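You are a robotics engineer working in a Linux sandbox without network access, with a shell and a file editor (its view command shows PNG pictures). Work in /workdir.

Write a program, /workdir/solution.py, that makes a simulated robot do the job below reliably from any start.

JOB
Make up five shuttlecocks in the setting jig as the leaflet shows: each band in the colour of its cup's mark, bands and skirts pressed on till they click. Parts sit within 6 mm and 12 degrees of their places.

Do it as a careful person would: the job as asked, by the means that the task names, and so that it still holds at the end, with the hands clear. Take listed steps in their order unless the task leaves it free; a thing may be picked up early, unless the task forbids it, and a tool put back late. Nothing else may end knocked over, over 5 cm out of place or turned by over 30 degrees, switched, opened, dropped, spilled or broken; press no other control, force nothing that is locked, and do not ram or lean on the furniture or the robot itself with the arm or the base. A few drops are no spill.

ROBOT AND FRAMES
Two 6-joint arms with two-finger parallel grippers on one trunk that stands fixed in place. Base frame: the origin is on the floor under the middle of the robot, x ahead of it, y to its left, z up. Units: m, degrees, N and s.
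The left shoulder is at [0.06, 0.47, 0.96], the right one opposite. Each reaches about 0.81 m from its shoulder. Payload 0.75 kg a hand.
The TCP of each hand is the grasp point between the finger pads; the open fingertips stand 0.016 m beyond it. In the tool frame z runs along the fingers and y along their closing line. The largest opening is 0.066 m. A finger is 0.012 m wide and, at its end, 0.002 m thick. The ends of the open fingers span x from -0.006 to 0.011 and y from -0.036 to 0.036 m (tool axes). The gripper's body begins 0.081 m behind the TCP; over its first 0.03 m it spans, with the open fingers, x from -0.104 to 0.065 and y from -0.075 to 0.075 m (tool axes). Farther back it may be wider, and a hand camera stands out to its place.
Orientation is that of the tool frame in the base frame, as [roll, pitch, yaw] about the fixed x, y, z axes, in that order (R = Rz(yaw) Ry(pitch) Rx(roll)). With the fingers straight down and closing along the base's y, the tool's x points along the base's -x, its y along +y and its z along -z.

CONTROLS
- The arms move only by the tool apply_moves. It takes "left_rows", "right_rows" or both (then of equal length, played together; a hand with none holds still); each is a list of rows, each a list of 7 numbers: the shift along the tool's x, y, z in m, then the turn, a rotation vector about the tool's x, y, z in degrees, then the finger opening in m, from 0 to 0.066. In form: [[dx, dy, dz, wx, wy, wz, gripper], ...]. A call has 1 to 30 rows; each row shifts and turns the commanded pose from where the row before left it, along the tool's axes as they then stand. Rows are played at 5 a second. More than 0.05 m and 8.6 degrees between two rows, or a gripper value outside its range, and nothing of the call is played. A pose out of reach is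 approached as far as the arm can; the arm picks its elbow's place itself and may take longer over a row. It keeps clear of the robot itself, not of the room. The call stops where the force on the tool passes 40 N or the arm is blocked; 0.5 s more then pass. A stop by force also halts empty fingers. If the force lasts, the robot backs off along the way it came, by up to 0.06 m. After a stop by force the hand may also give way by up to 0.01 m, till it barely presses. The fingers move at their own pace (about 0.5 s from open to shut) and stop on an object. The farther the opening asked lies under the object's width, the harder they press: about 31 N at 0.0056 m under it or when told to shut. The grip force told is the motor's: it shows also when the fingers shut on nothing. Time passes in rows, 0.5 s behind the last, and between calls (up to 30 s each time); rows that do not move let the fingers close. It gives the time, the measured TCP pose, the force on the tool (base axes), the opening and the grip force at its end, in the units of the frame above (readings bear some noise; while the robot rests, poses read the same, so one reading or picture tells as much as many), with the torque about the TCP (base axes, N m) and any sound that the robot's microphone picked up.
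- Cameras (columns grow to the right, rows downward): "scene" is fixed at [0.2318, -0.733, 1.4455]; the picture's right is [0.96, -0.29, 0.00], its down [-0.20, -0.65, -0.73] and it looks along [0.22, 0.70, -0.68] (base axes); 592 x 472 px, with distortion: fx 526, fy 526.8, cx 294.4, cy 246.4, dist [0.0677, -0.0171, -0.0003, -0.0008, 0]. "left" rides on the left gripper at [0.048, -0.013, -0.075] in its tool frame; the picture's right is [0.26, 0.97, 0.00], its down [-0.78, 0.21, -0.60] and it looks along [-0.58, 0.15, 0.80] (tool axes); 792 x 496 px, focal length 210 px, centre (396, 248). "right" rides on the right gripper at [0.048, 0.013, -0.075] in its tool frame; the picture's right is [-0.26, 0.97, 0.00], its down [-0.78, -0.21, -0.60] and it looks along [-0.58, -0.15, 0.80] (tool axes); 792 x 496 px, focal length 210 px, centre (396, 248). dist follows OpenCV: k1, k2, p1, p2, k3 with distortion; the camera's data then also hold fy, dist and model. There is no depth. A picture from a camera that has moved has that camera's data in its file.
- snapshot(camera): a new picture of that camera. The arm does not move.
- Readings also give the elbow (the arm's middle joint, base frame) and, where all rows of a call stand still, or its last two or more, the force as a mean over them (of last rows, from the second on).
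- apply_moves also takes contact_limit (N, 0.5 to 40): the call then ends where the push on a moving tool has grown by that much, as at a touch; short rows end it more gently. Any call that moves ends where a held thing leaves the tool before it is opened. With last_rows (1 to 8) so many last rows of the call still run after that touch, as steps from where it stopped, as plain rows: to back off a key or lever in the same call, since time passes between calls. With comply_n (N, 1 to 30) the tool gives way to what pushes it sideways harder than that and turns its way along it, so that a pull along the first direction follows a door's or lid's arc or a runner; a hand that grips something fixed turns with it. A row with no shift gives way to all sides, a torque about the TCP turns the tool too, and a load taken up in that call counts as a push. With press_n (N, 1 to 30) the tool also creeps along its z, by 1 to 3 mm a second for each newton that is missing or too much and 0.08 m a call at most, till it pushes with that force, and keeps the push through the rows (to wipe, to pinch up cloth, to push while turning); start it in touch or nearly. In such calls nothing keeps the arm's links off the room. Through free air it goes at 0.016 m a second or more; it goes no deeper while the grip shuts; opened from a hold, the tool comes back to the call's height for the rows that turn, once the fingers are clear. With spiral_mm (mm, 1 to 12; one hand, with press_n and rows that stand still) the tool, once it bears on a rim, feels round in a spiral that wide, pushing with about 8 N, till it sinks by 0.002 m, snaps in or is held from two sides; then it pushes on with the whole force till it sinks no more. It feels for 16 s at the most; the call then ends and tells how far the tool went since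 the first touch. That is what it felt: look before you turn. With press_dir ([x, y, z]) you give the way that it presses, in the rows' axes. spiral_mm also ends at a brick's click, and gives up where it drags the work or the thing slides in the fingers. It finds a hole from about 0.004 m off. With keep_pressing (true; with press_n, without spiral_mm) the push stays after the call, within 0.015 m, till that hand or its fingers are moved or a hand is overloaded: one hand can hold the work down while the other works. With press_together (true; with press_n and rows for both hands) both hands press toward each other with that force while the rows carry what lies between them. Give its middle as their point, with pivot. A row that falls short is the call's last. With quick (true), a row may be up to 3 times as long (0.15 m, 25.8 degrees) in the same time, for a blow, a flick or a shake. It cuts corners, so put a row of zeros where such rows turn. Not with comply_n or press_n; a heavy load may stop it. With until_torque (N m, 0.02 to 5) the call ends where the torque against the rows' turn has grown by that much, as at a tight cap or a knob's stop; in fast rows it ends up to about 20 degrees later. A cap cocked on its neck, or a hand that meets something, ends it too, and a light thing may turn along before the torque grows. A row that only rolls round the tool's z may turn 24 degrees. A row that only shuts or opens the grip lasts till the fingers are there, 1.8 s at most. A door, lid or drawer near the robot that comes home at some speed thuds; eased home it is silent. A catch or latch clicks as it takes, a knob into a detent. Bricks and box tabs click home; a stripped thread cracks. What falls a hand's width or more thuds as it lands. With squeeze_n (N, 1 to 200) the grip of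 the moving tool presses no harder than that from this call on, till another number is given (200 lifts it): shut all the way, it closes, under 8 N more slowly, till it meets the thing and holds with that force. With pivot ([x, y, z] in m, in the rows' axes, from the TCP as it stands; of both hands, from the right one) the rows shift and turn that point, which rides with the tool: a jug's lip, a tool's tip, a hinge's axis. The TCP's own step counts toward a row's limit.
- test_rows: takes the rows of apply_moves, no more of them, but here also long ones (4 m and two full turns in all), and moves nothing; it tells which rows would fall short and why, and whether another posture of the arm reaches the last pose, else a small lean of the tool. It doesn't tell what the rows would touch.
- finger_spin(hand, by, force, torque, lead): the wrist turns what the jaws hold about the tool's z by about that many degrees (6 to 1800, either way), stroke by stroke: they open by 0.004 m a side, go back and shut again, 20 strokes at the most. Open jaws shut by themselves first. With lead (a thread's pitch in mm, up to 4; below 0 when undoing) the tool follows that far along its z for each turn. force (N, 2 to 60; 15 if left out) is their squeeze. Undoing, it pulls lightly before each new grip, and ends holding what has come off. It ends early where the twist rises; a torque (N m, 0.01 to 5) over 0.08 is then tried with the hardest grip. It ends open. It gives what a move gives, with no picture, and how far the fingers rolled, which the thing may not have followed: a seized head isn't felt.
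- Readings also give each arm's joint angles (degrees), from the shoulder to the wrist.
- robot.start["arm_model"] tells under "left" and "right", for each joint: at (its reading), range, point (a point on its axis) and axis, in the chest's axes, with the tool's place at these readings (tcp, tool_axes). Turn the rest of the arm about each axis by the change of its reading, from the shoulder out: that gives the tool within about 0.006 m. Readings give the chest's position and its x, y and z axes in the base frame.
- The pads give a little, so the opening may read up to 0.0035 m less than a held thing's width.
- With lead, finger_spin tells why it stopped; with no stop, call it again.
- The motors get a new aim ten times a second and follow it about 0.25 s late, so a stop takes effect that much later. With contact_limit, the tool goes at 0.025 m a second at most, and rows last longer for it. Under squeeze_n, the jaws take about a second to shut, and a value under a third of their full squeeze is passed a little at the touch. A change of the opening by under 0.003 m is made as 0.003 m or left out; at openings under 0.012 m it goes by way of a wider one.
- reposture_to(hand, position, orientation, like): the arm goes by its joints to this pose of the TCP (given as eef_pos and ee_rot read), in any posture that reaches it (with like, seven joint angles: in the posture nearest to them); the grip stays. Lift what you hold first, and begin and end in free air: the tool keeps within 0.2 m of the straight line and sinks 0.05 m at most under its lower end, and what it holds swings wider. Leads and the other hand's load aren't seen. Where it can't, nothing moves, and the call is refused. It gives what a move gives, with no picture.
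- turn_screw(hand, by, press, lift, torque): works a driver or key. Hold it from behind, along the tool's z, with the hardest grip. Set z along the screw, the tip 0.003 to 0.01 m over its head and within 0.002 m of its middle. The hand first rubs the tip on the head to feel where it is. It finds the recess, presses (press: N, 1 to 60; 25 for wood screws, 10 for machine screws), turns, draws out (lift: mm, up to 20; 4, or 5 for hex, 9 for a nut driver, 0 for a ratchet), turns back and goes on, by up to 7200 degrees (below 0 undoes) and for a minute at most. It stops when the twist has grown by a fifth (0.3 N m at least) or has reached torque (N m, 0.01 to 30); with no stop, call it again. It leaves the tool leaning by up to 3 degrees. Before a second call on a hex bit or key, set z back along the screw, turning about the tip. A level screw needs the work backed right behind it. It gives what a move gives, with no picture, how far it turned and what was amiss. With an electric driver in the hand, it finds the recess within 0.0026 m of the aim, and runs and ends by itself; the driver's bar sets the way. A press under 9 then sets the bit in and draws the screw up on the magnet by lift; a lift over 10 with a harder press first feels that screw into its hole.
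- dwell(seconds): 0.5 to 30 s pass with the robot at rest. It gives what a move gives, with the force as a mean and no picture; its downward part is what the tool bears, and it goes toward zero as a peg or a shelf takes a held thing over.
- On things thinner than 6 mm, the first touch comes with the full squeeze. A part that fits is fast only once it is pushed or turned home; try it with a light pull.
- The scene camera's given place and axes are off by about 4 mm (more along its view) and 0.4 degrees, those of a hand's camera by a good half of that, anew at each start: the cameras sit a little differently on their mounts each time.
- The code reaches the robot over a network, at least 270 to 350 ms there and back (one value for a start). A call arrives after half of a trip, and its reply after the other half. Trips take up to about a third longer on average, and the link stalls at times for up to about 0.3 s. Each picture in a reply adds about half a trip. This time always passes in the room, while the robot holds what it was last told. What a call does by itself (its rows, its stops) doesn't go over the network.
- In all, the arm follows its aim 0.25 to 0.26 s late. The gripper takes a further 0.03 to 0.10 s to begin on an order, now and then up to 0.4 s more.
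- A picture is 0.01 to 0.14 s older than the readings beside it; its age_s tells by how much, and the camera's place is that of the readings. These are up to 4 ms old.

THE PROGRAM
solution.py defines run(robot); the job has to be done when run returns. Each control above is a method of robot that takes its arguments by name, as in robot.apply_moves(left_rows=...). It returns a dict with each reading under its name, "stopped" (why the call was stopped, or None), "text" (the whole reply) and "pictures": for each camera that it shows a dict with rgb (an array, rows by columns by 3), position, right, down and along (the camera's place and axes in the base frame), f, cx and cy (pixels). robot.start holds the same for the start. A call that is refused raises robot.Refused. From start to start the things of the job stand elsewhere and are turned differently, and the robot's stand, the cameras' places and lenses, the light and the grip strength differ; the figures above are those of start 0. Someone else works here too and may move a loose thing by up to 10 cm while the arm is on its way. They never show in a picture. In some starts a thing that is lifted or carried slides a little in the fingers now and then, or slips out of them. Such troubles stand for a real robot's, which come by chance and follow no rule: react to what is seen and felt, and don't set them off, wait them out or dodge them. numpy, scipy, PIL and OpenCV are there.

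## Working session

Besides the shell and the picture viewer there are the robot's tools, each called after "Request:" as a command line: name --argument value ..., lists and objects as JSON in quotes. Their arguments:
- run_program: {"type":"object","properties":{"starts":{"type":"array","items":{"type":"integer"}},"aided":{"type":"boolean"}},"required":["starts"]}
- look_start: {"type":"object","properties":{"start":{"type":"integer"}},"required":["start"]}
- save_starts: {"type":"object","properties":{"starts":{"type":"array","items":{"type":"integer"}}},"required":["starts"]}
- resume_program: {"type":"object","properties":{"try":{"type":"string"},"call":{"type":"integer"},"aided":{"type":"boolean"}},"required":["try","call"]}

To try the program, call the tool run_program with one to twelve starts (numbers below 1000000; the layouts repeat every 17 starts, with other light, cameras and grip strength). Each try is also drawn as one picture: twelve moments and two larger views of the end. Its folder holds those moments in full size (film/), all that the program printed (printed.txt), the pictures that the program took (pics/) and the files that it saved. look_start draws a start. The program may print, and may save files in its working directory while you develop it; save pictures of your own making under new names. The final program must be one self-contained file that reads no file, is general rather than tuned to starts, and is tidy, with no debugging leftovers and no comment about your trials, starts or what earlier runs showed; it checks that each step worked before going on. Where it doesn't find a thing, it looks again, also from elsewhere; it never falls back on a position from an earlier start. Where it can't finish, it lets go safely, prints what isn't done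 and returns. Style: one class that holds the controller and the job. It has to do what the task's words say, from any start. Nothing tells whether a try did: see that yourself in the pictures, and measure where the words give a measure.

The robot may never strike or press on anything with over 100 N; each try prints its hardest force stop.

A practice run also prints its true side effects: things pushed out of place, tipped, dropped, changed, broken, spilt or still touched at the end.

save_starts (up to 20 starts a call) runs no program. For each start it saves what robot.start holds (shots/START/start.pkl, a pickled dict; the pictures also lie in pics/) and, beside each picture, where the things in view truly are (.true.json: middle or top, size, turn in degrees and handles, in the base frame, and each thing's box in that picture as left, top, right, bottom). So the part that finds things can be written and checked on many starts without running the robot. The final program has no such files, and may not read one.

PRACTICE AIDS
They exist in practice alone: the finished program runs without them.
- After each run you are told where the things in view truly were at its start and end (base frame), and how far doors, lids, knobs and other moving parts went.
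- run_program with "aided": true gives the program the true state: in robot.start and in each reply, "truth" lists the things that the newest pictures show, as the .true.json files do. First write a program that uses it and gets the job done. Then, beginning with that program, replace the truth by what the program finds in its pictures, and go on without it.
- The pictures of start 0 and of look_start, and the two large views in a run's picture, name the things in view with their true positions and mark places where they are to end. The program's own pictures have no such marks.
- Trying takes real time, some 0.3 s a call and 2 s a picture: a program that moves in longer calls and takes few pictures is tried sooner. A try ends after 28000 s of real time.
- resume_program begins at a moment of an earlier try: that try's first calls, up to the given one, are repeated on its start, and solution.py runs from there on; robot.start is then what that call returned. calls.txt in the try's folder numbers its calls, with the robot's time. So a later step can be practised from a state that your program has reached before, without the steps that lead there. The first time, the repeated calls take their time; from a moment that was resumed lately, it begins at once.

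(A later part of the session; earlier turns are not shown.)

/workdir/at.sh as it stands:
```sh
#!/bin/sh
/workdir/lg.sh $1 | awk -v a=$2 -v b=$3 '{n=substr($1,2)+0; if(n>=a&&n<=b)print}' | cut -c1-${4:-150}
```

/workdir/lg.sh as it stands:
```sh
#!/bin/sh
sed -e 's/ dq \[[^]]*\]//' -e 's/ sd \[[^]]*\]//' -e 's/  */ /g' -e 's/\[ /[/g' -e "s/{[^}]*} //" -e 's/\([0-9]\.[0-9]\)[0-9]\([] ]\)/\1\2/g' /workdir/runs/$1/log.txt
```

```bash
cd /workdir && cat src/b_model.py src/d_plan.py
```

```text
# ---------------------------------------------------------------- what the station, the parts and the hand are like

def circles(profile, count=32):
    """Points round the z axis at each (radius, height) of a profile."""
    angles = np.arange(count) * 2 * np.pi / count
    radius, height = np.array(profile, float).T[..., None]
    return np.stack([radius * np.cos(angles), radius * np.sin(angles), height + 0 * angles], -1).reshape(-1, 3)


def walk(corners, stride):
    """Points along a line through the corners, at most a stride apart."""
    return np.concatenate([np.linspace(start, end, int(length(np.subtract(end, start)) / stride) + 2)[:-1]
                           for start, end in zip(corners, corners[1:])] + [corners[-1:]])


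def revolved(*profile):
    """Points all over a round thing."""
    return circles(walk(profile, 2), int(3 * max(profile)[0]))


def loft(stride, *sections):
    """Points all over a block that runs through rectangles, each given as (z, x from, x to, y from, y to)."""
    points, levels = [], walk(sections, 1.3 * stride)
    for number, (z, *sides) in enumerate(levels):
        xs, ys = (np.linspace(low, high, int((high - low) / stride) + 2) for low, high in (sides[:2], sides[2:]))
        ends = number in (0, len(levels) - 1)
        points += [lattice(xs, ys, z)] if ends else [lattice(xs, sides[2:], z), lattice(sides[:2], ys, z)]
    return np.concatenate(points)


TABLE_HEIGHT = 740.
# The job's things lie between the table's edge and the end of the arms' reach, and no farther to the side than this.
NEAR_EDGE, FAR_END, HALF_WIDTH = -85, 415, 480
CUPS = [(130, y) for y in (188, 104, 20, -64, -148)]
CUP = revolved((0, 8), (13.3, 8), (13.3, 22.8), (17.5, 22.8))
COLOURS = ('red', 'green', 'blue')
# Plates: middle, half size, height of the top and of the edge that faces a camera, colour, colour around.
PLATES = [((130, 20), (39.9, 199.9), 6.1, 4.6, 'pale', 'table'), ((0, 120), (24, 125), 4, .3, 'tray', 'table'),
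          ((0, -170), (24, 125), 4, .3, 'tray', 'table'), ((110, 350), (114, 66), 4, .3, 'tray', 'table')]
MARKS = [((x + side, y), (6.9, 19.9), 6.9, 6.9, 'mark', 'pale') for x, y in CUPS for side in (29, -29)]
JIG = lattice((90, 170), (-180, 220), (0, 8))
FLOOR = lattice(NEAR_EDGE - np.arange(0, 500, 50), np.arange(-900, 901, 50), 0)
LEAFLET = np.array([(0, -210, 0), (0, 210, 0), (148, 210, 257), (148, -210, 257), (200, 210, 0), (200, -210, 0)], float)

# A part has a kind, a colour if it is a band, a pose, and a cup once it is fitted.
# The parts are round, and profiles give (radius, height) from a part's foot up.
# size: how large it is; bulk: the height of its widest part.
# colour: the layer that it shows in; where rings and fills name none, it is a band's own colour.
# lying: the tilts at which it may come to rest; laid: those at which it is laid down on purpose.
# pieces: the convex pieces that make its outline, each with how far its colour goes inward; slop: how ragged that is.
# rings: circles on it, as radius (below zero round a hole), height, both layers, depth, slop and shading.
# fills: for each of its colours, circles that lie well within that colour.
# blur: the shift and the degrees by which the hand's camera can misjudge it between the fingers.
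# seats: its places on the tray; holder: their shape. Its foot is at seated there and at fitted in the jig, and from
# entry above that it has to be in line.
KINDS = {
    'cork': SimpleNamespace(
        shape=revolved((0, 0), (4, 0), (11, 5.5), (13, 12), (13, 17), (12, 22.6), (0, 22.6)),
        height=22.6, size=26., bulk=12., lying=(25, 48, 70, 90, 115, 150, 180), laid=(88, 112),
        colour='cork', slop=.3, blur=(1.4, 4),
        pieces=[(6, [(4, -1.5), (8.3, .9), (11, 3.9), (12.4, 6.9), (13, 10.9), (13, 16.7), (11.7, 22)])],
        rings=[(11.4, 22, 'tan', 'not tan', 5, .8, -1), (-6, 22, 'tan', 'dark', 5, .1, 0)],
        fills={'white': [(4, 1), (8, 3.5), (10.5, 8), (11.5, 13), (11.5, 17)], 'tan': [(3, 22), (7.5, 22), (9.5, 22)]},
        seats=[(0, y) for y in (216, 168, 120, 72, 24)], holder=revolved((0, 6), (12, 6), (12, 11), (14.5, 11)),
        seated=6., fitted=8.4, entry=10.),
    'band': SimpleNamespace(
        shape=revolved((13, 0), (13, 5.7)),
        height=5.7, size=24., bulk=3., lying=(18, 40, 74, 90), laid=(74,), colour='mark', blur=(3.5, 12),
        pieces=[], rings=[(12.5, 2.85, None, None, 3, .2, 0)], fills={None: [(12.5, 2), (12.5, 3.7)]},
        seats=[(0, y) for y in (-74, -122, -170, -218, -266)], holder=revolved((0, 19), (10, 19), (10, 16), (13, 16)),
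        seated=16., fitted=25., entry=6.),
    'skirt': SimpleNamespace(
        shape=revolved((0, 0), (5.5, 0), (5.5, 5.2), (12.8, 5.2), (32, 63), (30, 67)),
        height=67., size=60., bulk=52., lying=(20, 50, 72, 95, 180), laid=(72,), colour='pale', slop=.8, blur=(.5, 1),
        pieces=[(20, [(12.8, 5.2), (31.2, 55), (33, 64), (31, 67)])],
        rings=[(14.5, 18, 'thread', 'thread', 3, .1, 0), (18.25, 30.2, 'thread', 'thread', 3, .1, 0)],
        fills={'pale': [(8, 7), (21, 42), (24, 49), (27, 56), (28, 62)]},
        seats=[(65, 308), (155, 308), (20, 392), (110, 392), (200, 392)],
        holder=revolved((0, 7), (8, 7), (8, 12), (15, 12)), seated=7., fitted=25.6, entry=5.2),
    'cone': SimpleNamespace(
        shape=revolved((0, 0), (14, 0), (18.4, 15), (3.6, 15), (3.6, 50), (8.3, 50), (8.3, 69.5), (0, 69.5)),
        height=69.5, size=48., bulk=12., lying=(74, 101), laid=(101,), colour='orange', slop=.2, blur=(5, 4),
        pieces=[(18, [(14, 0), (18.4, 15)]), (4, [(3.6, 15), (3.6, 50)]), (8, [(8.3, 50), (8.3, 69.5)])], rings=[],
        fills={'orange': [(10, 3), (15, 12), (7, 14), (1, 25), (1, 42), (6, 54), (6, 66)]},
        seats=[], holder=None, seated=0., fitted=42., entry=11.)}
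# A skirt's vanes, which hide its threads, reach from the first of these circles to the second.
VANES = ((21, 38), (31, 66))
# The leaflet's order: the first shuttlecock on its own, then the other four, one kind of part after the other.
# The tall parts begin at the end that is farthest from where they are kept.
STEPS = [(kind, 0) for kind in KINDS]
STEPS += [(kind, 5 - cup if kind == 'skirt' else cup) for kind in KINDS for cup in range(1, 5)]

# Hues as log(G / R) + log(B / G) j, counted from the table's, and how far they may stray.
HUES = {'table': (0, .2), 'tray': (.5j, .35), 'pale': (-.29 + .24j, .22), 'red': (-1.6 + .25j, .9),
        'green': (.7 - .4j, .65), 'blue': (.45 + .9j, .6), 'orange': (-1.1 - .8j, .8), 'tan': (-.55 - .05j, .3)}
LAYERS = [*HUES, 'mark', 'white', 'cork', 'dark', 'thread']

HAND_CAMERA = {'left': pose((47.6, -12.25, -74.87), about_z(-14.83 * DEG) @ about_y(-36.63 * DEG) @ about_z(90 * DEG)),
               'right': pose((47.58, 11.98, -74.36), about_z(14.84 * DEG) @ about_y(-36.63 * DEG) @ about_z(90 * DEG))}
# The finger on the tool's +y side, counted from its pad: its crisp edges, and the corners of a hull round it.
FINGER_EDGES = [((-2.9, .27, 12.65), (-23.03, 5.79, -43.85), 24), ((5.1, .03, 16.11), (.55, -.03, 16.02), 4),
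                ((15.74, 17.85, -21.53), (8.83, 3.84, 11.83), 16)]
FINGER_HULL = np.array([(-2, 0, 16), (8, 0, 16), (8, 2.1, 16), (-2, 2.1, 16), (-26, 6.4, -51), (29, 6, -51),
                        (17, 20, -25), (-15, 27, -40), (19, 27, -38)], float)
FINGERTIPS = np.array([2.8, 0, 16])
FINGER_ROOT = lattice((-27, 29), (6, 27), (-48, -74))
PALM = lattice((-116, 25), (-100, 100), (-74, -110))
FINGER = loft(6, (16, -2, 8, 0, 2), (-40, -22, 26, 5, 27), (-74, -27, 29, 6, 27))
BODY = np.concatenate([loft(10, (-74, -41, 27, -77, 77), (-110, -41, 27, -77, 77)),
                       loft(10, (-70, 27, 66, -25, 25), (-111, 27, 66, -25, 25)),
                       loft(10, (-90, -116, -41, -23, 23), (-140, -116, -41, -23, 23)),
                       loft(16, (-110, -35, 35, -35, 35), (-230, -35, 35, -35, 35))])


def hand_shape(opening):
    finger = FINGER + (0, opening / 2, 0)
    return np.concatenate([finger, finger * (1, -1, 1), BODY])


def hand_hulls(opening):
    """What its own camera sees of a hand."""
    return [PALM] + [(hull + (0, opening / 2, 0)) * (1, side, 1)
                     for hull in (FINGER_HULL, FINGER_ROOT) for side in (1, -1)]


def layer(name):
    """The index of a colour layer of a picture; 'not red' stands for all that isn't red."""
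    return LAYERS.index(name[4:]) + len(LAYERS) if name.startswith('not ') else LAYERS.index(name)


def station_edges():
    """Points along the plates' edges: x, y, both heights, outward direction, depth of the plate, both layers."""
    rows = []
    for middle, half, top, facing, inside, outside in PLATES + MARKS:
        for out in np.array([(1, 0), (-1, 0), (0, 1), (0, -1)]):
            along = abs(out[::-1])
            count = int(along @ half)
            for part in (np.arange(count) + 1) / (count + 1) * 2 - 1:
                rows.append([*(middle + (out + part * along) * half), top, facing, *out, abs(out) @ half,
                             layer(inside), layer(outside)])
    return np.array(rows)


STATION_EDGES = station_edges()


# ---------------------------------------------------------------- heights, grasps and postures

# Height maps have square cells this wide; GROUND holds their places on the table.
CELL = 2
GROUND = lattice(np.arange(-160, 700, CELL), np.arange(-720, 720, CELL), 0).reshape(-1, 1440 // CELL, 3)
# Where there may be room to put a part down: between the trays and the jig, and to the jig's right.
SPARE_SPOTS = np.r_[lattice(57, np.arange(-400, 260, 25)), lattice((140, 220), (-240, -310, -380))]
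# The arms work within these joint angles, well away from their stops and from a straight elbow or wrist.
LOWEST, HIGHEST = np.array([(-130, -20, 27, -100, 22, -160), (130, 79.5, 138, 100, 118, 160)]) * DEG
# No command goes past these.
STOPS = np.array([(-170, -40, 20, -170, 21.5, -170), (170, 81, 150, 170, 122, 170)]) * DEG
# The travel that the shoulder has to have left for pressing.
RESERVE = 3 * DEG
SPINS = pose(axes=about_z(np.arange(0, 360, 12) * DEG))
# Prices weigh one way of doing a thing against another: one more putting down, going into the jig with a steep
# grasp, and coming within a margin of a thing, by more than an overlap in height.
RELAY_PRICE, STEEP_PRICE = 4., 12.
MARGINS = ((2, 3.5, np.inf), (2, 1.5, 30), (6, 1.5, 3), (12, 1.5, 1))


def under(points):
    """The cells of a height map that lie under points."""
    return tuple(np.clip((points[..., axis] - GROUND[0, 0, axis]) / CELL + .5, 0, GROUND.shape[axis] - 1).astype(int)
                 for axis in (0, 1))


def heaped(heights, clouds):
    """A height map with sets of points added to it."""
    heights = heights.copy()
    for points in clouds:
        np.maximum.at(heights, under(points), points[:, 2])
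    return heights


def widened(image, by):
    return cv2.dilate(image, cv2.getStructuringElement(cv2.MORPH_ELLIPSE, (2 * (by // CELL) + 1,) * 2))


def with_margins(heights):
    return [widened(heights, margin) for margin, *_ in MARGINS]


def gap(heights, points):
    """How far points can sink before one of them meets a height map."""
    return (points[..., 2] - heights[under(points)]).min(-1)


def station_heights():
    heights = np.zeros(GROUND.shape[:2], np.float32)
    for middle, half, top, *_ in PLATES:
        heights[(abs(GROUND[..., :2] - middle) <= half).all(-1)] = top + 2
    return heaped(heights, [CUP + (*cup, 0) for cup in CUPS]
                  + [kind.holder + (*seat, 0) for kind in KINDS.values() for seat in kind.seats])


def in_jig(kind, cup):
    return pose((*CUPS[cup], KINDS[kind].fitted))


def seats_for(kind):
    return [pose((*seat, KINDS[kind].seated)) for seat in KINDS[kind].seats]


def body(part):
    return apply(part.pose, KINDS[part.kind].shape)


def middle(part):
    return apply(part.pose, KINDS[part.kind].bulk * UP)


def resting(heights, kind, spots, axes):
    """The poses of a part that is turned this way and let down with its middle over each spot."""
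    places = pose(np.c_[spots, np.zeros(len(spots))], axes) @ pose(-KINDS[kind].bulk * UP)
    return lifted(places, -gap(heights, apply(places, KINDS[kind].shape[::7])))


def sits(part, place):
    """Whether a part is at a place, by a good margin."""
    half = KINDS[part.kind].height / 2 * UP
    return length(apply(part.pose, half) - apply(place, half)) < 4.2 and tilt_of(inverse(place) @ part.pose) < 10 * DEG


def strays(part):
    """Whether a part is off its tray's seats."""
    return not any(sits(part, seat) for seat in seats_for(part.kind))


def upended(kind, place):
    return place @ pose(KINDS[kind].height * UP, about_y(np.pi))


def settled(heights, seats, kind, place):
    """Rounds a measured pose off to a seat or to standing on either end, where it is close to that."""
    if tilt_of(place) > 120 * DEG:
        return upended(kind, settled(heights, seats, kind, upended(kind, place)))
    centre = place @ pose(KINDS[kind].bulk * UP)
    if tilt_of(place) > (12 if kind == 'band' else 6) * DEG:
        return place
    seats = [seat for seat in seats if apart(seat, centre) < 2.5]
    upright = seats[0] if seats else resting(heights, kind, centre[None, :2, 3], np.eye(3))[0]
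    return upright if abs(upright[2, 3] - place[2, 3]) < 4 else place


def nuisance(part, place):
    """The price of leaving a part at a place to have it out of the way; that is far from where it is, and in no cup."""
    if apart(place, part.pose) > 80 and abs(place[0, 3] - CUPS[0][0]) > 5:
        return 600 / length(place[:2, 3] - np.mean(CUPS, 0))
    return np.inf


def wobble(height, axes, shifts, turns):
    """The doubt about a part that may be shifted and turned along these axes about a point of its own axis."""
    effect = np.kron(np.eye(2), axes)
    effect[:3] += np.cross(height * UP, effect[3:], axisb=0, axisc=0)
    return effect @ spread(shifts, np.multiply(turns, DEG)) @ effect.T


def contact(degrees, height, depth, width, opening, shift=0., aside=0., ride=0., steepest=35, extra=0):
    """A way for the fingers to meet a part across its axis, with the tool leaning from that axis by so many degrees.

    They meet it at a height of its axis and at a depth along the tool, where it has a width. They come in from aside
    with an opening; held is the part's pose in the tool. A tapered part rides up by so much for each mm that the
    fingers shut beyond that width.
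    """
    tilt, aside = degrees * DEG, aside if degrees < 0 else -aside
    held = pose((FINGERTIPS[0] + shift * np.sin(tilt), 0, depth)) @ inverse(pose(height * UP, about_y(np.pi - tilt)))
    hand = np.r_[hand_shape(opening), hand_shape(min(width + 9, OPEN))[:2 * len(FINGER)] + aside * held[:3, 0]]
    price = extra + min((degrees / 30) ** 2, 1.1 + abs(degrees) / 100)
    return SimpleNamespace(held=held, height=height, width=width, opening=opening, aside=aside, hand=hand,
                           ride=ride, price=price, steep=abs(degrees) > steepest)


def grasp(kind, degrees):
    """Where a part is held: near its top, or at its foot if the tool comes from that end."""
    if kind == 'cork':
        return contact(degrees, 20.5, 13, 24, 38, shift=3) if abs(degrees) < 35 else contact(degrees, 14, 10, 25, 44)
    if kind == 'band':
        end = np.sign(90 - abs(degrees))
        height = 2.85 + end * np.interp(abs(np.sin(degrees * DEG)), (0, .5, .75, 1), (.55, 1.65, 1.5, .3))
        return contact(degrees, height, 13, 26.5, 38, shift=4 * end)
    if abs(degrees) > 110:
        return contact(degrees, 10, 10, 29, 50) if kind == 'skirt' else contact(degrees, 11, 10, 35, 52)
    if kind == 'skirt':
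        return contact(degrees, 64, 7, 61, OPEN, aside=17 * (abs(degrees) < 50), ride=4, steepest=45)
    return contact(degrees, 62, 11, 16, 40, steepest=50)


TILTS = [0] + [side * degrees for degrees in (8, 15, 21, 27, 33, 40, 48, 56, 70, 85, 100, 117, 132, 146, 160)
               for side in (1, -1)]
GRASPS = {kind: [grasp(kind, degrees) for degrees in TILTS] for kind in KINDS}
# A cork that lies on a rim leaves room only for the very tips.
GRASPS['cork'] += [contact(degrees, 15, 14.5, 25, 40, extra=6) for degrees in TILTS if 35 < abs(degrees) < 110]
# A lying cone can also be taken by its neck, which stands clear of the table.
GRASPS['cone'] += [contact(degrees, 33, 12, 7, 20) for degrees in TILTS if 50 < abs(degrees) < 125]
# The fingertips press a band on its upper edge, and a skirt from within its rim.
PRESSES = {'band': [contact(degrees, 5.7, 16, 14, 23) for degrees in TILTS if abs(degrees) < 50],
           'skirt': [contact(degrees, 67, -4, 15, 40) for degrees in TILTS if abs(degrees) < 50]}


def strain(joints):
    """How awkward postures are, such as with the wrist low over the robot's base; infinite where an arm isn't to go."""
    room = np.minimum(joints - LOWEST, HIGHEST - joints).min(-1)
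    _, _, elbow, roll, _, spin = np.moveaxis(joints / DEG, -1, 0)
    price = (38 / elbow) ** 4 + (roll / 50) ** 2 + (spin / 90) ** 2 + .4 * np.exp(-abs(room) / (4 * DEG))
    wrist = forward(joints) @ (0, 0, -HAND, 1)
    return np.where(room > 0, price + 8 * ((wrist[..., 0] < 175) & (wrist[..., 2] < 5)), np.inf)


FULL_JIG = [apply(in_jig(kind, cup), KINDS[kind].shape) for kind, cup in STEPS]
```

```bash
cd /workdir && ./at.sh 034_start194 459 545 200 | grep -v ' look ' | head -110; cat dev/h1.py
```

```text
[459] refine cork [-0. 72. 6.]/0 step [-0.3 -1.6 0.6] [-0.4 -0.2] q 0.97/174 
[459] PUT ok 
[459] PICK right cork [0. 72. 6.]/0 grasp 33 q [55. 75. 31. 9. 40. -3.]
[460] go l at [-49.5 351.5 229.9] err [1.7 -0.6 0.7] top 229 w 36.4
[463] go r at [-1.2 69.7 106.5] err [0.8 -0. 0.7] top 229 w 38.0
[464] refine cork [0. 72. 6.]/0 step [-1.7 -0.8 -0.1] [-0.5 0.4] q 0.97/158 
[465] go r at [-3. 68.1 48.9] err [-1.6 0.4 -2.5] top 105 w 38.0
[466] refine cork [0. 72. 6.]/0 step [-1.7 -0.5 -0.3] [-0.5 0.7] q 0.94/189 
[467] go r at [-2. 70.1 42.2] err [0.7 0.8 -0.1] top 49 w 38.0
[468] push 0 z 43.4 err [1.7 -0.9 3.4] F [5. -0. -2.] w 38.0
[469] push 0 z 43.1 err [1.5 -1.1 2.2] F [13. -1. -1.] w 38.0
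[470] push 0 z 37.8 err [-1.6 -0.7 -2.8] F [11. -1. -6.] w 38.0
[471] push 0 z 41.4 err [0.8 0.7 2. ] F [25. -0. -6.] w 38.0
[472] push 0 z 40.0 err [-0.6 0.1 -0. ] F [15. -1. -3.] w 38.0
[473] grip r 0 w 22.9 5.1 at [-2.9 68.6 41.4]
[474] grip r 0 w 22.2 29.0 at [-2.9 68.6 41.4]
[475] go r at [-2.5 68.8 51.7] err [0.4 -0.2 0.2] top 51 w 22.2
[475] PUT 4 [130. -148. 8.4]/0 q [37. 59. 64. -12. 26. 31.]
[476] go r at [127.7 -149.4 69.4] err [1.5 -1.1 1.5] top 80 w 22.2
[477] LOAD [1. -0. 0.8] [0.2 0.8] q 0.7 w 22.2 
[478] go r at [126.6 -149. 60.3] err [1. 0.1 1.6] top 70 w 22.2
[479] push 0 z 57.9 err [-0.4 -0.1 0. ] F [-11. 0. 2.] w 22.2
[480] push 0 z 55.0 err [0.2 -0.2 -0.4] F [-4. 1. 2.] w 22.2
[481] push 0 z 53.3 err [-0.4 -0.8 -0.3] F [-11. -0. 2.] w 22.2
[482] push 0 z 52.9 err [0.6 0.4 1. ] F [-12. -0. 2.] w 22.2
[483] push 1 z 51.5 err [-0.3 0.8 0. ] F [1. 0. 2.] w 22.2
[484] push 1 z 51.0 err [-0.5 0.3 0.8] F [-8. -0. 3.] w 22.2
[485] push 3 z 50.7 err [-0.5 0.3 1.2] F [-15. 1. 7.] w 22.2
[485] PRESS 8 calls above 6.9 push 3 click False w 22.2
[486] go r at [124.9 -149.3 61. ] err [-0.1 0.6 -0.8] top 62 w 22.2
[487] LOAD [1. -0.1 0.7] [0.1 0.8] q 0.8 w 22.2 
[488] go r at [125.5 -149.8 59.4] err [-0.4 0.2 0.6] top 61 w 22.2
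[489] push 0 z 58.1 err [0.6 0.2 1.2] F [-8. 1. 2.] w 22.2
[490] push 0 z 55.9 err [0.1 1.6 0.3] F [-6. 1. 2.] w 22.2
[491] push 0 z 54.6 err [-0.6 0.4 -0.2] F [-6. -0. 2.] w 22.2
[492] push 0 z 54.5 err [0. 0.5 0.2] F [-13. -1. 2.] w 22.2
[493] push 0 z 54.5 err [0. 0.5 1.4] F [-14. 1. 2.] w 22.2
[494] push 1 z 53.0 err [0.6 0.9 -0. ] F [-3. 1. 3.] w 22.2
[495] push 1 z 53.1 err [0.3 -0.2 1.4] F [-3. 1. 3.] w 22.2
[496] push 3 z 52.0 err [0.2 0.2 0.4] F [-3. -0. 5.] w 22.2
[497] push 3 z 51.1 err [-0.1 0.7 0.5] F [-2. 1. 7.] w 22.2
[498] push 3 z 51.0 err [-0.1 0.8 1.3] F [-2. 1. 8.] w 22.2
[498] PRESS 11 calls above 7.2 push 3 click False w 22.2
[499] go r at [125. -148.6 61.8] err [0. 0.7 -0. ] top 62 w 22.2
[500] LOAD [0.9 -0.1 0.8] [-0.1 0.7] q 0.8 w 22.2 
[501] go r at [126.8 -149.7 59.6] err [-0.4 0.4 0.8] top 62 w 22.2
[502] push 0 z 57.8 err [-0.4 0.3 0.7] F [-9. -1. 4.] w 22.2
[503] push 0 z 55.1 err [-0.5 -0.1 -0.2] F [-12. -1. 4.] w 22.2
[504] push 0 z 54.6 err [0.1 0.2 0.9] F [-3. 1. 5.] w 22.2
[505] push 1 z 54.9 err [0.8 0.3 1.7] F [-9. 0. 5.] w 22.2
[506] push 3 z 52.2 err [-0.8 0.9 -1.3] F [-3. -0. 5.] w 22.2
[507] push 0 z 52.7 err [0.6 0.8 1.9] F [-9. 1. 8.] w 22.2
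[508] push 1 z 52.7 err [0.7 1.1 1.4] F [-4. 1. 7.] w 22.2
[509] push 3 z 48.0 err [-0.9 1.1 -3.3] F [3. 2. 2.] w 22.2
[510] push 0 z 46.0 err [-1.3 1.1 -0.6] F [-11. 1. 5.] w 22.2
[511] push 0 z 45.1 err [-1.2 1.3 0.5] F [-21. -0. 8.] w 22.2
[512] push 0 z 44.4 err [-1.4 1.6 0.7] F [-26. 1. 10.] w 22.2
[513] push 0 z 44.1 err [-1.4 1.6 1.1] F [-26. 1. 11.] w 22.2
[514] push 1 z 43.8 err [-1.1 1.3 1.1] F [-13. 1. 12.] w 22.2
[515] push 3 z 41.9 err [-1.3 1.3 -0.5] F [-11. 2. 14.] w 22.2
[516] push 3 z 41.8 err [-1.2 1.4 1.4] F [-14. 1. 15.] w 22.2
[516] PRESS 16 calls above -2.0 push 3 click False w 22.2
[517] TEXT STOP ['stopped in row 1 (right hand): the force on the tool passed its limit at 45 N (the readings are from after the stop); the commanded pose is now the measured one']
[517] grip r 34 w 34.0 0.0 at [127. -150.2 41.6]
[518] go r at [130.6 -149.1 104.3] err [3.5 -1.3 12.7] top 92 w 34.1
[520] refine cork [130. -148. 8.4]/0 step [-0.9 -0.1 0.2] [-1.1 -0.1] q 0.84/167 
[520] PUT ok 
[520] PICK left band blue [0. -74. 16.]/0 grasp 27 q [-53. 61. 60. 1. 32. -6.]
[522] go r at [-49.1 -454. 229.8] err [0.7 -0.4 1.3] top 229 w 34.1
[524] go l at [3.8 -74. 109.9] err [4. 3.1 4. ] top 228 w 36.4
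[525] refine band [0. -74. 16.]/0 step [0.2 -0.2 0. ] [-3. -3.1] q 0.92/59 
[525] refine cone [75.3 -202.1 0. ]/0 step [-0.4 -0.5 0.1] [0.1 1.3] q 0.59/17 
[526] go l at [4.1 -74.7 50.2] err [4.8 3. 5.6] top 110 w 36.4
[527] refine band [0. -74. 16.]/0 step [0.5 -0.5 -0.8] [-3.4 -2.4] q 0.66/72 
[527] refine cone [75.3 -202.1 0. ]/0 step [-0.4 -0.5 -0. ] [-2.5 -0.8] q 0.83/19 
[528] push 0 z 50.7 err [2.1 3.3 3.1] F [10. -0. -6.] w 36.4
[529] push 0 z 50.7 err [1.9 3.3 2.5] F [5. 0. -6.] w 36.4
[530] push 0 z 50.7 err [1.9 1.8 2.5] F [6. 1. -5.] w 36.4
[531] push 0 z 50.7 err [1.9 1.8 2.5] F [6. 1. -6.] w 36.4
[532] push 0 z 51.6 err [2.4 1.7 3.4] F [10. 1. -5.] w 36.4
[533] push 0 z 53.1 err [2.8 1.3 4.1] F [14. -1. -5.] w 36.4
[534] push 0 z 55.2 err [3.5 1.3 4.6] F [16. 0. -6.] w 36.4
[535] go l at [5.9 -72.5 40.8] err [4.3 5.8 4.2] top 55 w 36.4
[536] push 0 z 39.5 err [2.2 3.6 1.2] F [6. -0. -7.] w 36.4
[537] push 0 z 40.9 err [3.1 3.4 3.9] F [13. 0. -5.] w 36.4
[538] push 0 z 43.7 err [3.5 3.1 5.4] F [13. 1. -6.] w 36.4
[539] push 0 z 44.9 err [2.2 3.3 3.6] F [4. 1. -4.] w 36.4
[540] push 0 z 45.1 err [2.2 2.6 2.8] F [8. 1. -6.] w 36.4
[541] push 0 z 45.1 err [2.2 2.6 2.5] F [8. -0. -5.] w 36.4
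[542] push 0 z 45.1 err [2.2 2.6 2.5] F [7. 0. -5.] w 36.4
[543] go l at [3.4 -72.7 40.6] err [2.8 3.6 4. ] top 45 w 36.4
[544] push 0 z 42.0 err [3.6 3.3 3.9] F [10. 1. -5.] w 36.4
[545] push 0 z 42.4 err [3.3 3.4 2.9] F [10. 1. -6.] w 36.4
from lib import *
ims=[]
for a in sys.argv[1:]:
    run,ns=a.split(':');L=looks(run)
    for n in ns.split(','):
        l=next(l for l in L if l['n']>=int(n) and l.get('load'));v=getview(l);T=l['pose']@inverse(l['camera'])@l['held']
        ims.append(overlay(v,T,l['load']['kind'],l['load']['colour'],400,'%s %d'%(run[-3:],l['n'])))
mont(ims,'/workdir/pics/a.png',3)
```

```bash
cd /workdir && cat > /tmp/o.py <<'EOF'
import subprocess,re,glob,os,sys
for d in sorted(glob.glob('/workdir/runs/03[0-4]_*')+glob.glob('/workdir/runs/02[4-9]_*')):
    if not os.path.exists(d+'/log.txt'): continue
    L=subprocess.run(['/workdir/lg.sh',os.path.basename(d)],capture_output=True,text=True).stdout.splitlines()
    for i,l in enumerate(L):
        m=re.search(r'STOP.*\((left|right) hand\)',l)
        if m:
            o='r' if m.group(1)=='left' else 'l'
            nxt=[x for x in L[i:] if re.search(r'\] go %s at'%o,x)][:3]
            print(os.path.basename(d),l[:8],m.group(1),re.sub(r'.*hand\): ','',l)[:50],[re.search(r'^\[\d+\]',x).group(0)+re.search(r'err \[[^]]*\]',x).group(0) for x in nxt])
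EOF
python /tmp/o.py | cut -c1-220; ./at.sh 034_start194 546 600 200 | grep -v ' look ' | grep -v 'push' | head -40
```

```text
024_start109 [479] TE right the force on the tool passed its limit at 40 N (th ['[486]err [1.4 -0.5 2. ]', '[488]err [0.1 -0.8 3.5]', '[490]err [0.6 -0.2 5.7]']
028_start119 [68] TEX right the held thing left the tool; the commanded pose i ['[77]err [1.7 0.2 4.4]', '[79]err [2.2 0.1 4.3]', '[81]err [1.2 0.2 4.3]']
028_start120 [182] TE right the force on the tool passed its limit at 45 N (th ['[191]err [1.5 -0.6 2.6]', '[193]err [0.8 -0.8 2.3]', '[195]err [0.1 0.3 2.4]']
028_start120 [242] TE right the force on the tool passed its limit at 40 N (th ['[251]err [0.8 0.8 2.8]', '[253]err [0.3 -0.6 1.8]', '[255]err [-1. 1.2 2.8]']
028_start122 [250] TE left the force on the tool passed its limit at 42 N (th ['[272]err [0.1 -2. 2.6]', '[274]err [0.8 -0.9 3.4]', '[276]err [0.7 -0.1 3.5]']
028_start122 [310] TE left the force on the tool passed its limit at 42 N (th ['[332]err [-0.7 -1. 1.5]', '[334]err [1.1 -0.4 2.1]', '[336]err [-0.1 -0.1 0.7]']
028_start122 [442] TE left the force on the tool passed its limit at 40 N (th ['[464]err [1.5 -2.4 1.5]', '[466]err [1.6 -1.1 0.9]', '[468]err [0.7 -1.2 1.4]']
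028_start122 [504] TE left the force on the tool passed its limit at 40 N (th ['[526]err [1.2 -2.6 2.4]', '[528]err [1.2 -2. 2.4]', '[530]err [0.7 -1.3 1.3]']
028_start122 [600] TE left the force on the tool passed its limit at 40 N (th ['[621]err [0.2 0.8 1.9]', '[623]err [0.7 0.4 0.9]', '[625]err [-0. 0.4 0.4]']
029_start136 [824] TE right the force on the tool passed its limit at 41 N (th ['[834]err [-0.7 0.4 1.1]', '[836]err [-0.3 1.1 1.6]', '[838]err [0.1 1.7 2.5]']
029_start136 [825] TE right the held thing left the tool; the commanded pose i ['[834]err [-0.7 0.4 1.1]', '[836]err [-0.3 1.1 1.6]', '[838]err [0.1 1.7 2.5]']
029_start136 [1241] T left the force on the tool passed its limit at 41 N (th ['[1287]err [3.4 -1.8 2.7]', '[1289]err [1.7 -1.4 4.2]', '[1291]err [0.9 0.3 3.3]']
030_start140 [378] TE left the force on the tool passed its limit at 40 N (th ['[397]err [3.5 -1.5 4.2]', '[399]err [3.9 -0.6 2.9]', '[401]err [1.8 -1.2 3.6]']
030_start140 [485] TE right the force on the tool passed its limit at 40 N (th ['[509]err [1. 1.5 2.6]', '[511]err [0.2 0.9 3.6]', '[513]err [-0.2 0.2 3.8]']
030_start140 [966] TE left the force on the tool passed its limit at 40 N (th ['[984]err [3.7 -1.8 3.4]', '[986]err [3.1 -0.2 3.1]', '[988]err [1.6 -0.8 2.9]']
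030_start140 [1195] T left the force on the tool passed its limit at 40 N (th ['[1214]err [0.8 -1.6 2.3]', '[1216]err [1.7 -1.6 1.7]', '[1218]err [0.9 -0.3 1.9]']
030_start140 [1996] T right the held thing left the tool; the commanded pose i ['[2004]err [2. 0.4 4.3]', '[2006]err [1.1 1.4 3.6]', '[2008]err [0.5 0.3 3.7]']
030_start140 [2222] T right the force on the tool passed its limit at 40 N (th ['[2228]err [2.3 0.4 2.9]', '[2230]err [1.1 0.8 2.8]', '[2232]err [1. 0.4 2.2]']
030_start141 [646] TE left the force on the tool passed its limit at 42 N (th ['[664]err [4.5 -3.2 4.5]', '[666]err [3.4 -1.5 3.7]', '[668]err [1.7 -1.9 2.4]']
030_start141 [932] TE left the force on the tool passed its limit at 40 N (th ['[951]err [0.4 -0.6 -0. ]', '[953]err [-0.1 -0.5 1.3]', '[955]err [0.6 -0.2 1.1]']
030_start144 [903] TE right the force on the tool passed its limit at 40 N (th ['[933]err [2. 0.4 2.1]', '[935]err [2.4 1.3 3.1]', '[937]err [0.9 -0.1 6.3]']
030_start144 [1024] T right the force on the tool passed its limit at 178 N (t ['[1033]err [1.5 0.4 1.6]', '[1035]err [0.1 0.7 3.1]', '[1037]err [-0.6 -0. 3.3]']
030_start147 [467] TE left the force on the tool passed its limit at 40 N (th ['[485]err [2.5 -2.8 4.3]', '[487]err [3.3 -0.8 3.3]', '[489]err [0.6 -0.7 2.9]']
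030_start147 [1795] T left the held thing left the tool; the commanded pose i ['[1814]err [2.2 -3.2 4.1]', '[1816]err [2. -2.1 3. ]', '[1818]err [1. -1. 3.]']
030_start149 [552] TE left the force on the tool passed its limit at 43 N (th ['[570]err [1.6 -1.3 4.2]', '[572]err [1.4 -0.1 3.5]', '[574]err [-1. 1.2 3. ]']
030_start149 [588] TE left the held thing left the tool; the commanded pose i ['[606]err [-0.3 -2.9 1.9]', '[608]err [1.3 0.3 0.4]', '[610]err [0.3 1.2 1.5]']
030_start149 [629] TE left the held thing left the tool; the commanded pose i ['[647]err [2.3 -1.5 1.4]', '[649]err [0.7 0.1 0.4]', '[651]err [-0.6 1.5 1. ]']
031_start151 [831] TE right the held thing left the tool; the commanded pose i ['[839]err [1. -0.2 1.5]', '[841]err [1.9 -1. 3.4]', '[843]err [0.5 1.2 3. ]']
031_start154 [288] TE left the force on the tool passed its limit at 40 N (th ['[307]err [3. -2.6 2.7]', '[309]err [3.1 -2.3 3.1]', '[311]err [1.5 -1. 2.3]']
031_start162 [953] TE right the force on the tool passed its limit at 46 N (th ['[960]err [1.4 0.7 2.6]', '[962]err [1.2 -0. 2.6]', '[964]err [0.9 0.8 3. ]']
033_start166 [228] TE left the force on the tool passed its limit at 40 N (th ['[248]err [2.7 -1.1 4.2]', '[250]err [2.2 -0.8 4. ]', '[252]err [0.6 -0.1 2.2]']
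033_start176 [402] TE right the force on the tool passed its limit at 43 N (th ['[523]err [1.7 -0.6 5.3]', '[525]err [2.1 0.5 4. ]', '[527]err [1.8 0.3 2.7]']
033_start187 [448] TE right the force on the tool passed its limit at 40 N (th ['[511]err [2.4 -0.3 6.9]', '[513]err [3.9 0.4 6. ]', '[515]err [3.5 -0. 5.5]']
033_start187 [919] TE right the held thing left the tool; the commanded pose i ['[926]err [-0.1 -0.5 2.8]', '[928]err [1.9 -0.2 4.1]', '[930]err [0.3 0.3 3.7]']
034_start180 [252] TE left the held thing left the tool; the commanded pose i ['[272]err [1.7 -2.4 2.5]', '[274]err [2.8 -1.6 1.6]', '[276]err [-0.2 -1.6 3.3]']
034_start182 [522] TE right the force on the tool passed its limit at 42 N (th ['[642]err [4.2 0.7 6.8]', '[644]err [3.6 1.1 5.5]', '[646]err [3.5 0.7 3.9]']
034_start194 [517] TE right the force on the tool passed its limit at 45 N (th ['[524]err [4. 3.1 4. ]', '[526]err [4.8 3. 5.6]', '[535]err [4.3 5.8 4.2]']
[551] go l at [2. -72.7 38.6] err [2. 2.5 2. ] top 51 w 36.4
[559] go l at [1.8 -73.2 38.9] err [2.3 2.1 2.3] top 40 w 36.4
[567] grip l 0 w 0.0 23.6 at [0.5 -71.1 44.8]
[568] grip l 0 w 0.0 23.6 at [0.5 -71.2 44.8]
[568] PICK FAILED
[569] grip l 12 w 12.0 0.0 at [0.5 -71.2 44.8]
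[570] go l at [5.9 -72.2 69.1] err [4.1 3.6 4.3] top 65 w 12.0
[570] SURVEY
[571] go l at [-49.2 351.7 232.4] err [2. -0.4 3.2] top 229 w 12.0
[574] go l at [-13.6 377.2 198.2] err [-1.5 -0.9 -0.9] top 228 w 65.6
[576] go l at [79.5 372.7 198.7] err [-0.2 0.9 -0.1] top 199 w 65.6
[578] go l at [31.6 217.4 238.1] err [-0.2 0.2 -0. ] top 238 w 65.6
[580] go l at [-19.7 185.4 127. ] err [-0.4 0.1 -0.8] top 238 w 65.6
[582] go l at [-32.4 90. 125.8] err [-0. 0.2 -0.9] top 127 w 65.6
[584] go l at [-51.8 352.2 227.4] err [-0.6 -0.4 -1.7] top 229 w 65.6
[586] go r at [-35.2 -137.3 114.9] err [-0.3 0. -0.5] top 227 w 66.0
[588] go r at [-20.3 -243.6 117.8] err [-0.3 0.5 0.8] top 117 w 66.0
[590] go r at [13.2 -196.1 234.2] err [-2.1 -0.6 -1.3] top 235 w 66.0
[592] go r at [79.9 -376.8 237.3] err [-0.2 0.3 -0.1] top 237 w 66.0
[594] go r at [-14.8 -397.5 198.7] err [0.5 -0.2 0.2] top 237 w 66.0
[595] refine cork [130. 104. 8.4]/0 step [-0.7 0.4 -0.3] [1.1 2.2] q 0.70/206 
[595] refine cork [130. 20. 8.4]/0 step [-1.2 -0.6 -0.4] [-1.9 4.3] q 0.65/252 
[595] refine cone [130. 188. 42.]/0 step [1.5 0.1 -1.4] [1.1 -0. ] q 0.82/85 
[595] refine cork [130. -64. 8.4]/0 step [-1.8 -0.8 -0.8] [-3.5 6.6] q 0.64/269 
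[595] refine cork [130. -148. 8.4]/0 step [-0.3 -0.3 -0.4] [-0.8 1.9] q 0.70/267 
[595] STOCK missing [] [('cone', '[260. -221.1 0. ]/0', ''), ('cone', '[163.5 -324. 0. ]/0', ''), ('cone', '[171.4 -223. 0. ]/0', ''), ('cone', '[75.3 -202.1 0. ]/0', '')]
[595] PICK left band blue [0. -74. 16.]/0 grasp 21 q [-49. 65. 50. -14. 46. 31.]
[596] go r at [-48.1 -453.2 230.2] err [1.7 0.1 1.6] top 229 w 66.0
[598] go l at [-0.7 -74.6 105.3] err [0.7 -1.2 -0.6] top 227 w 37.6
[599] refine band [0. -74. 16.]/0 step [0.2 -0.3 -0.3] [-4.3 -1.6] q 0.92/58 
[599] refine cone [75.3 -202.1 0. ]/0 step [0.3 -0.3 -0.7] [-0.4 -0.5] q 0.80/49 
[600] go l at [-0.1 -71.6 45.3] err [-1.2 1.2 0.7] top 105 w 37.6
```

```bash
cd /workdir/dev && export OMP_NUM_THREADS=1 && python h1.py 034_start194:262,274,338,477,487,500 && ls -la ../pics/a.png
```

```text
-rw-r--r-- 1 agent agent 844200 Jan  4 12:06 ../pics/a.png
```

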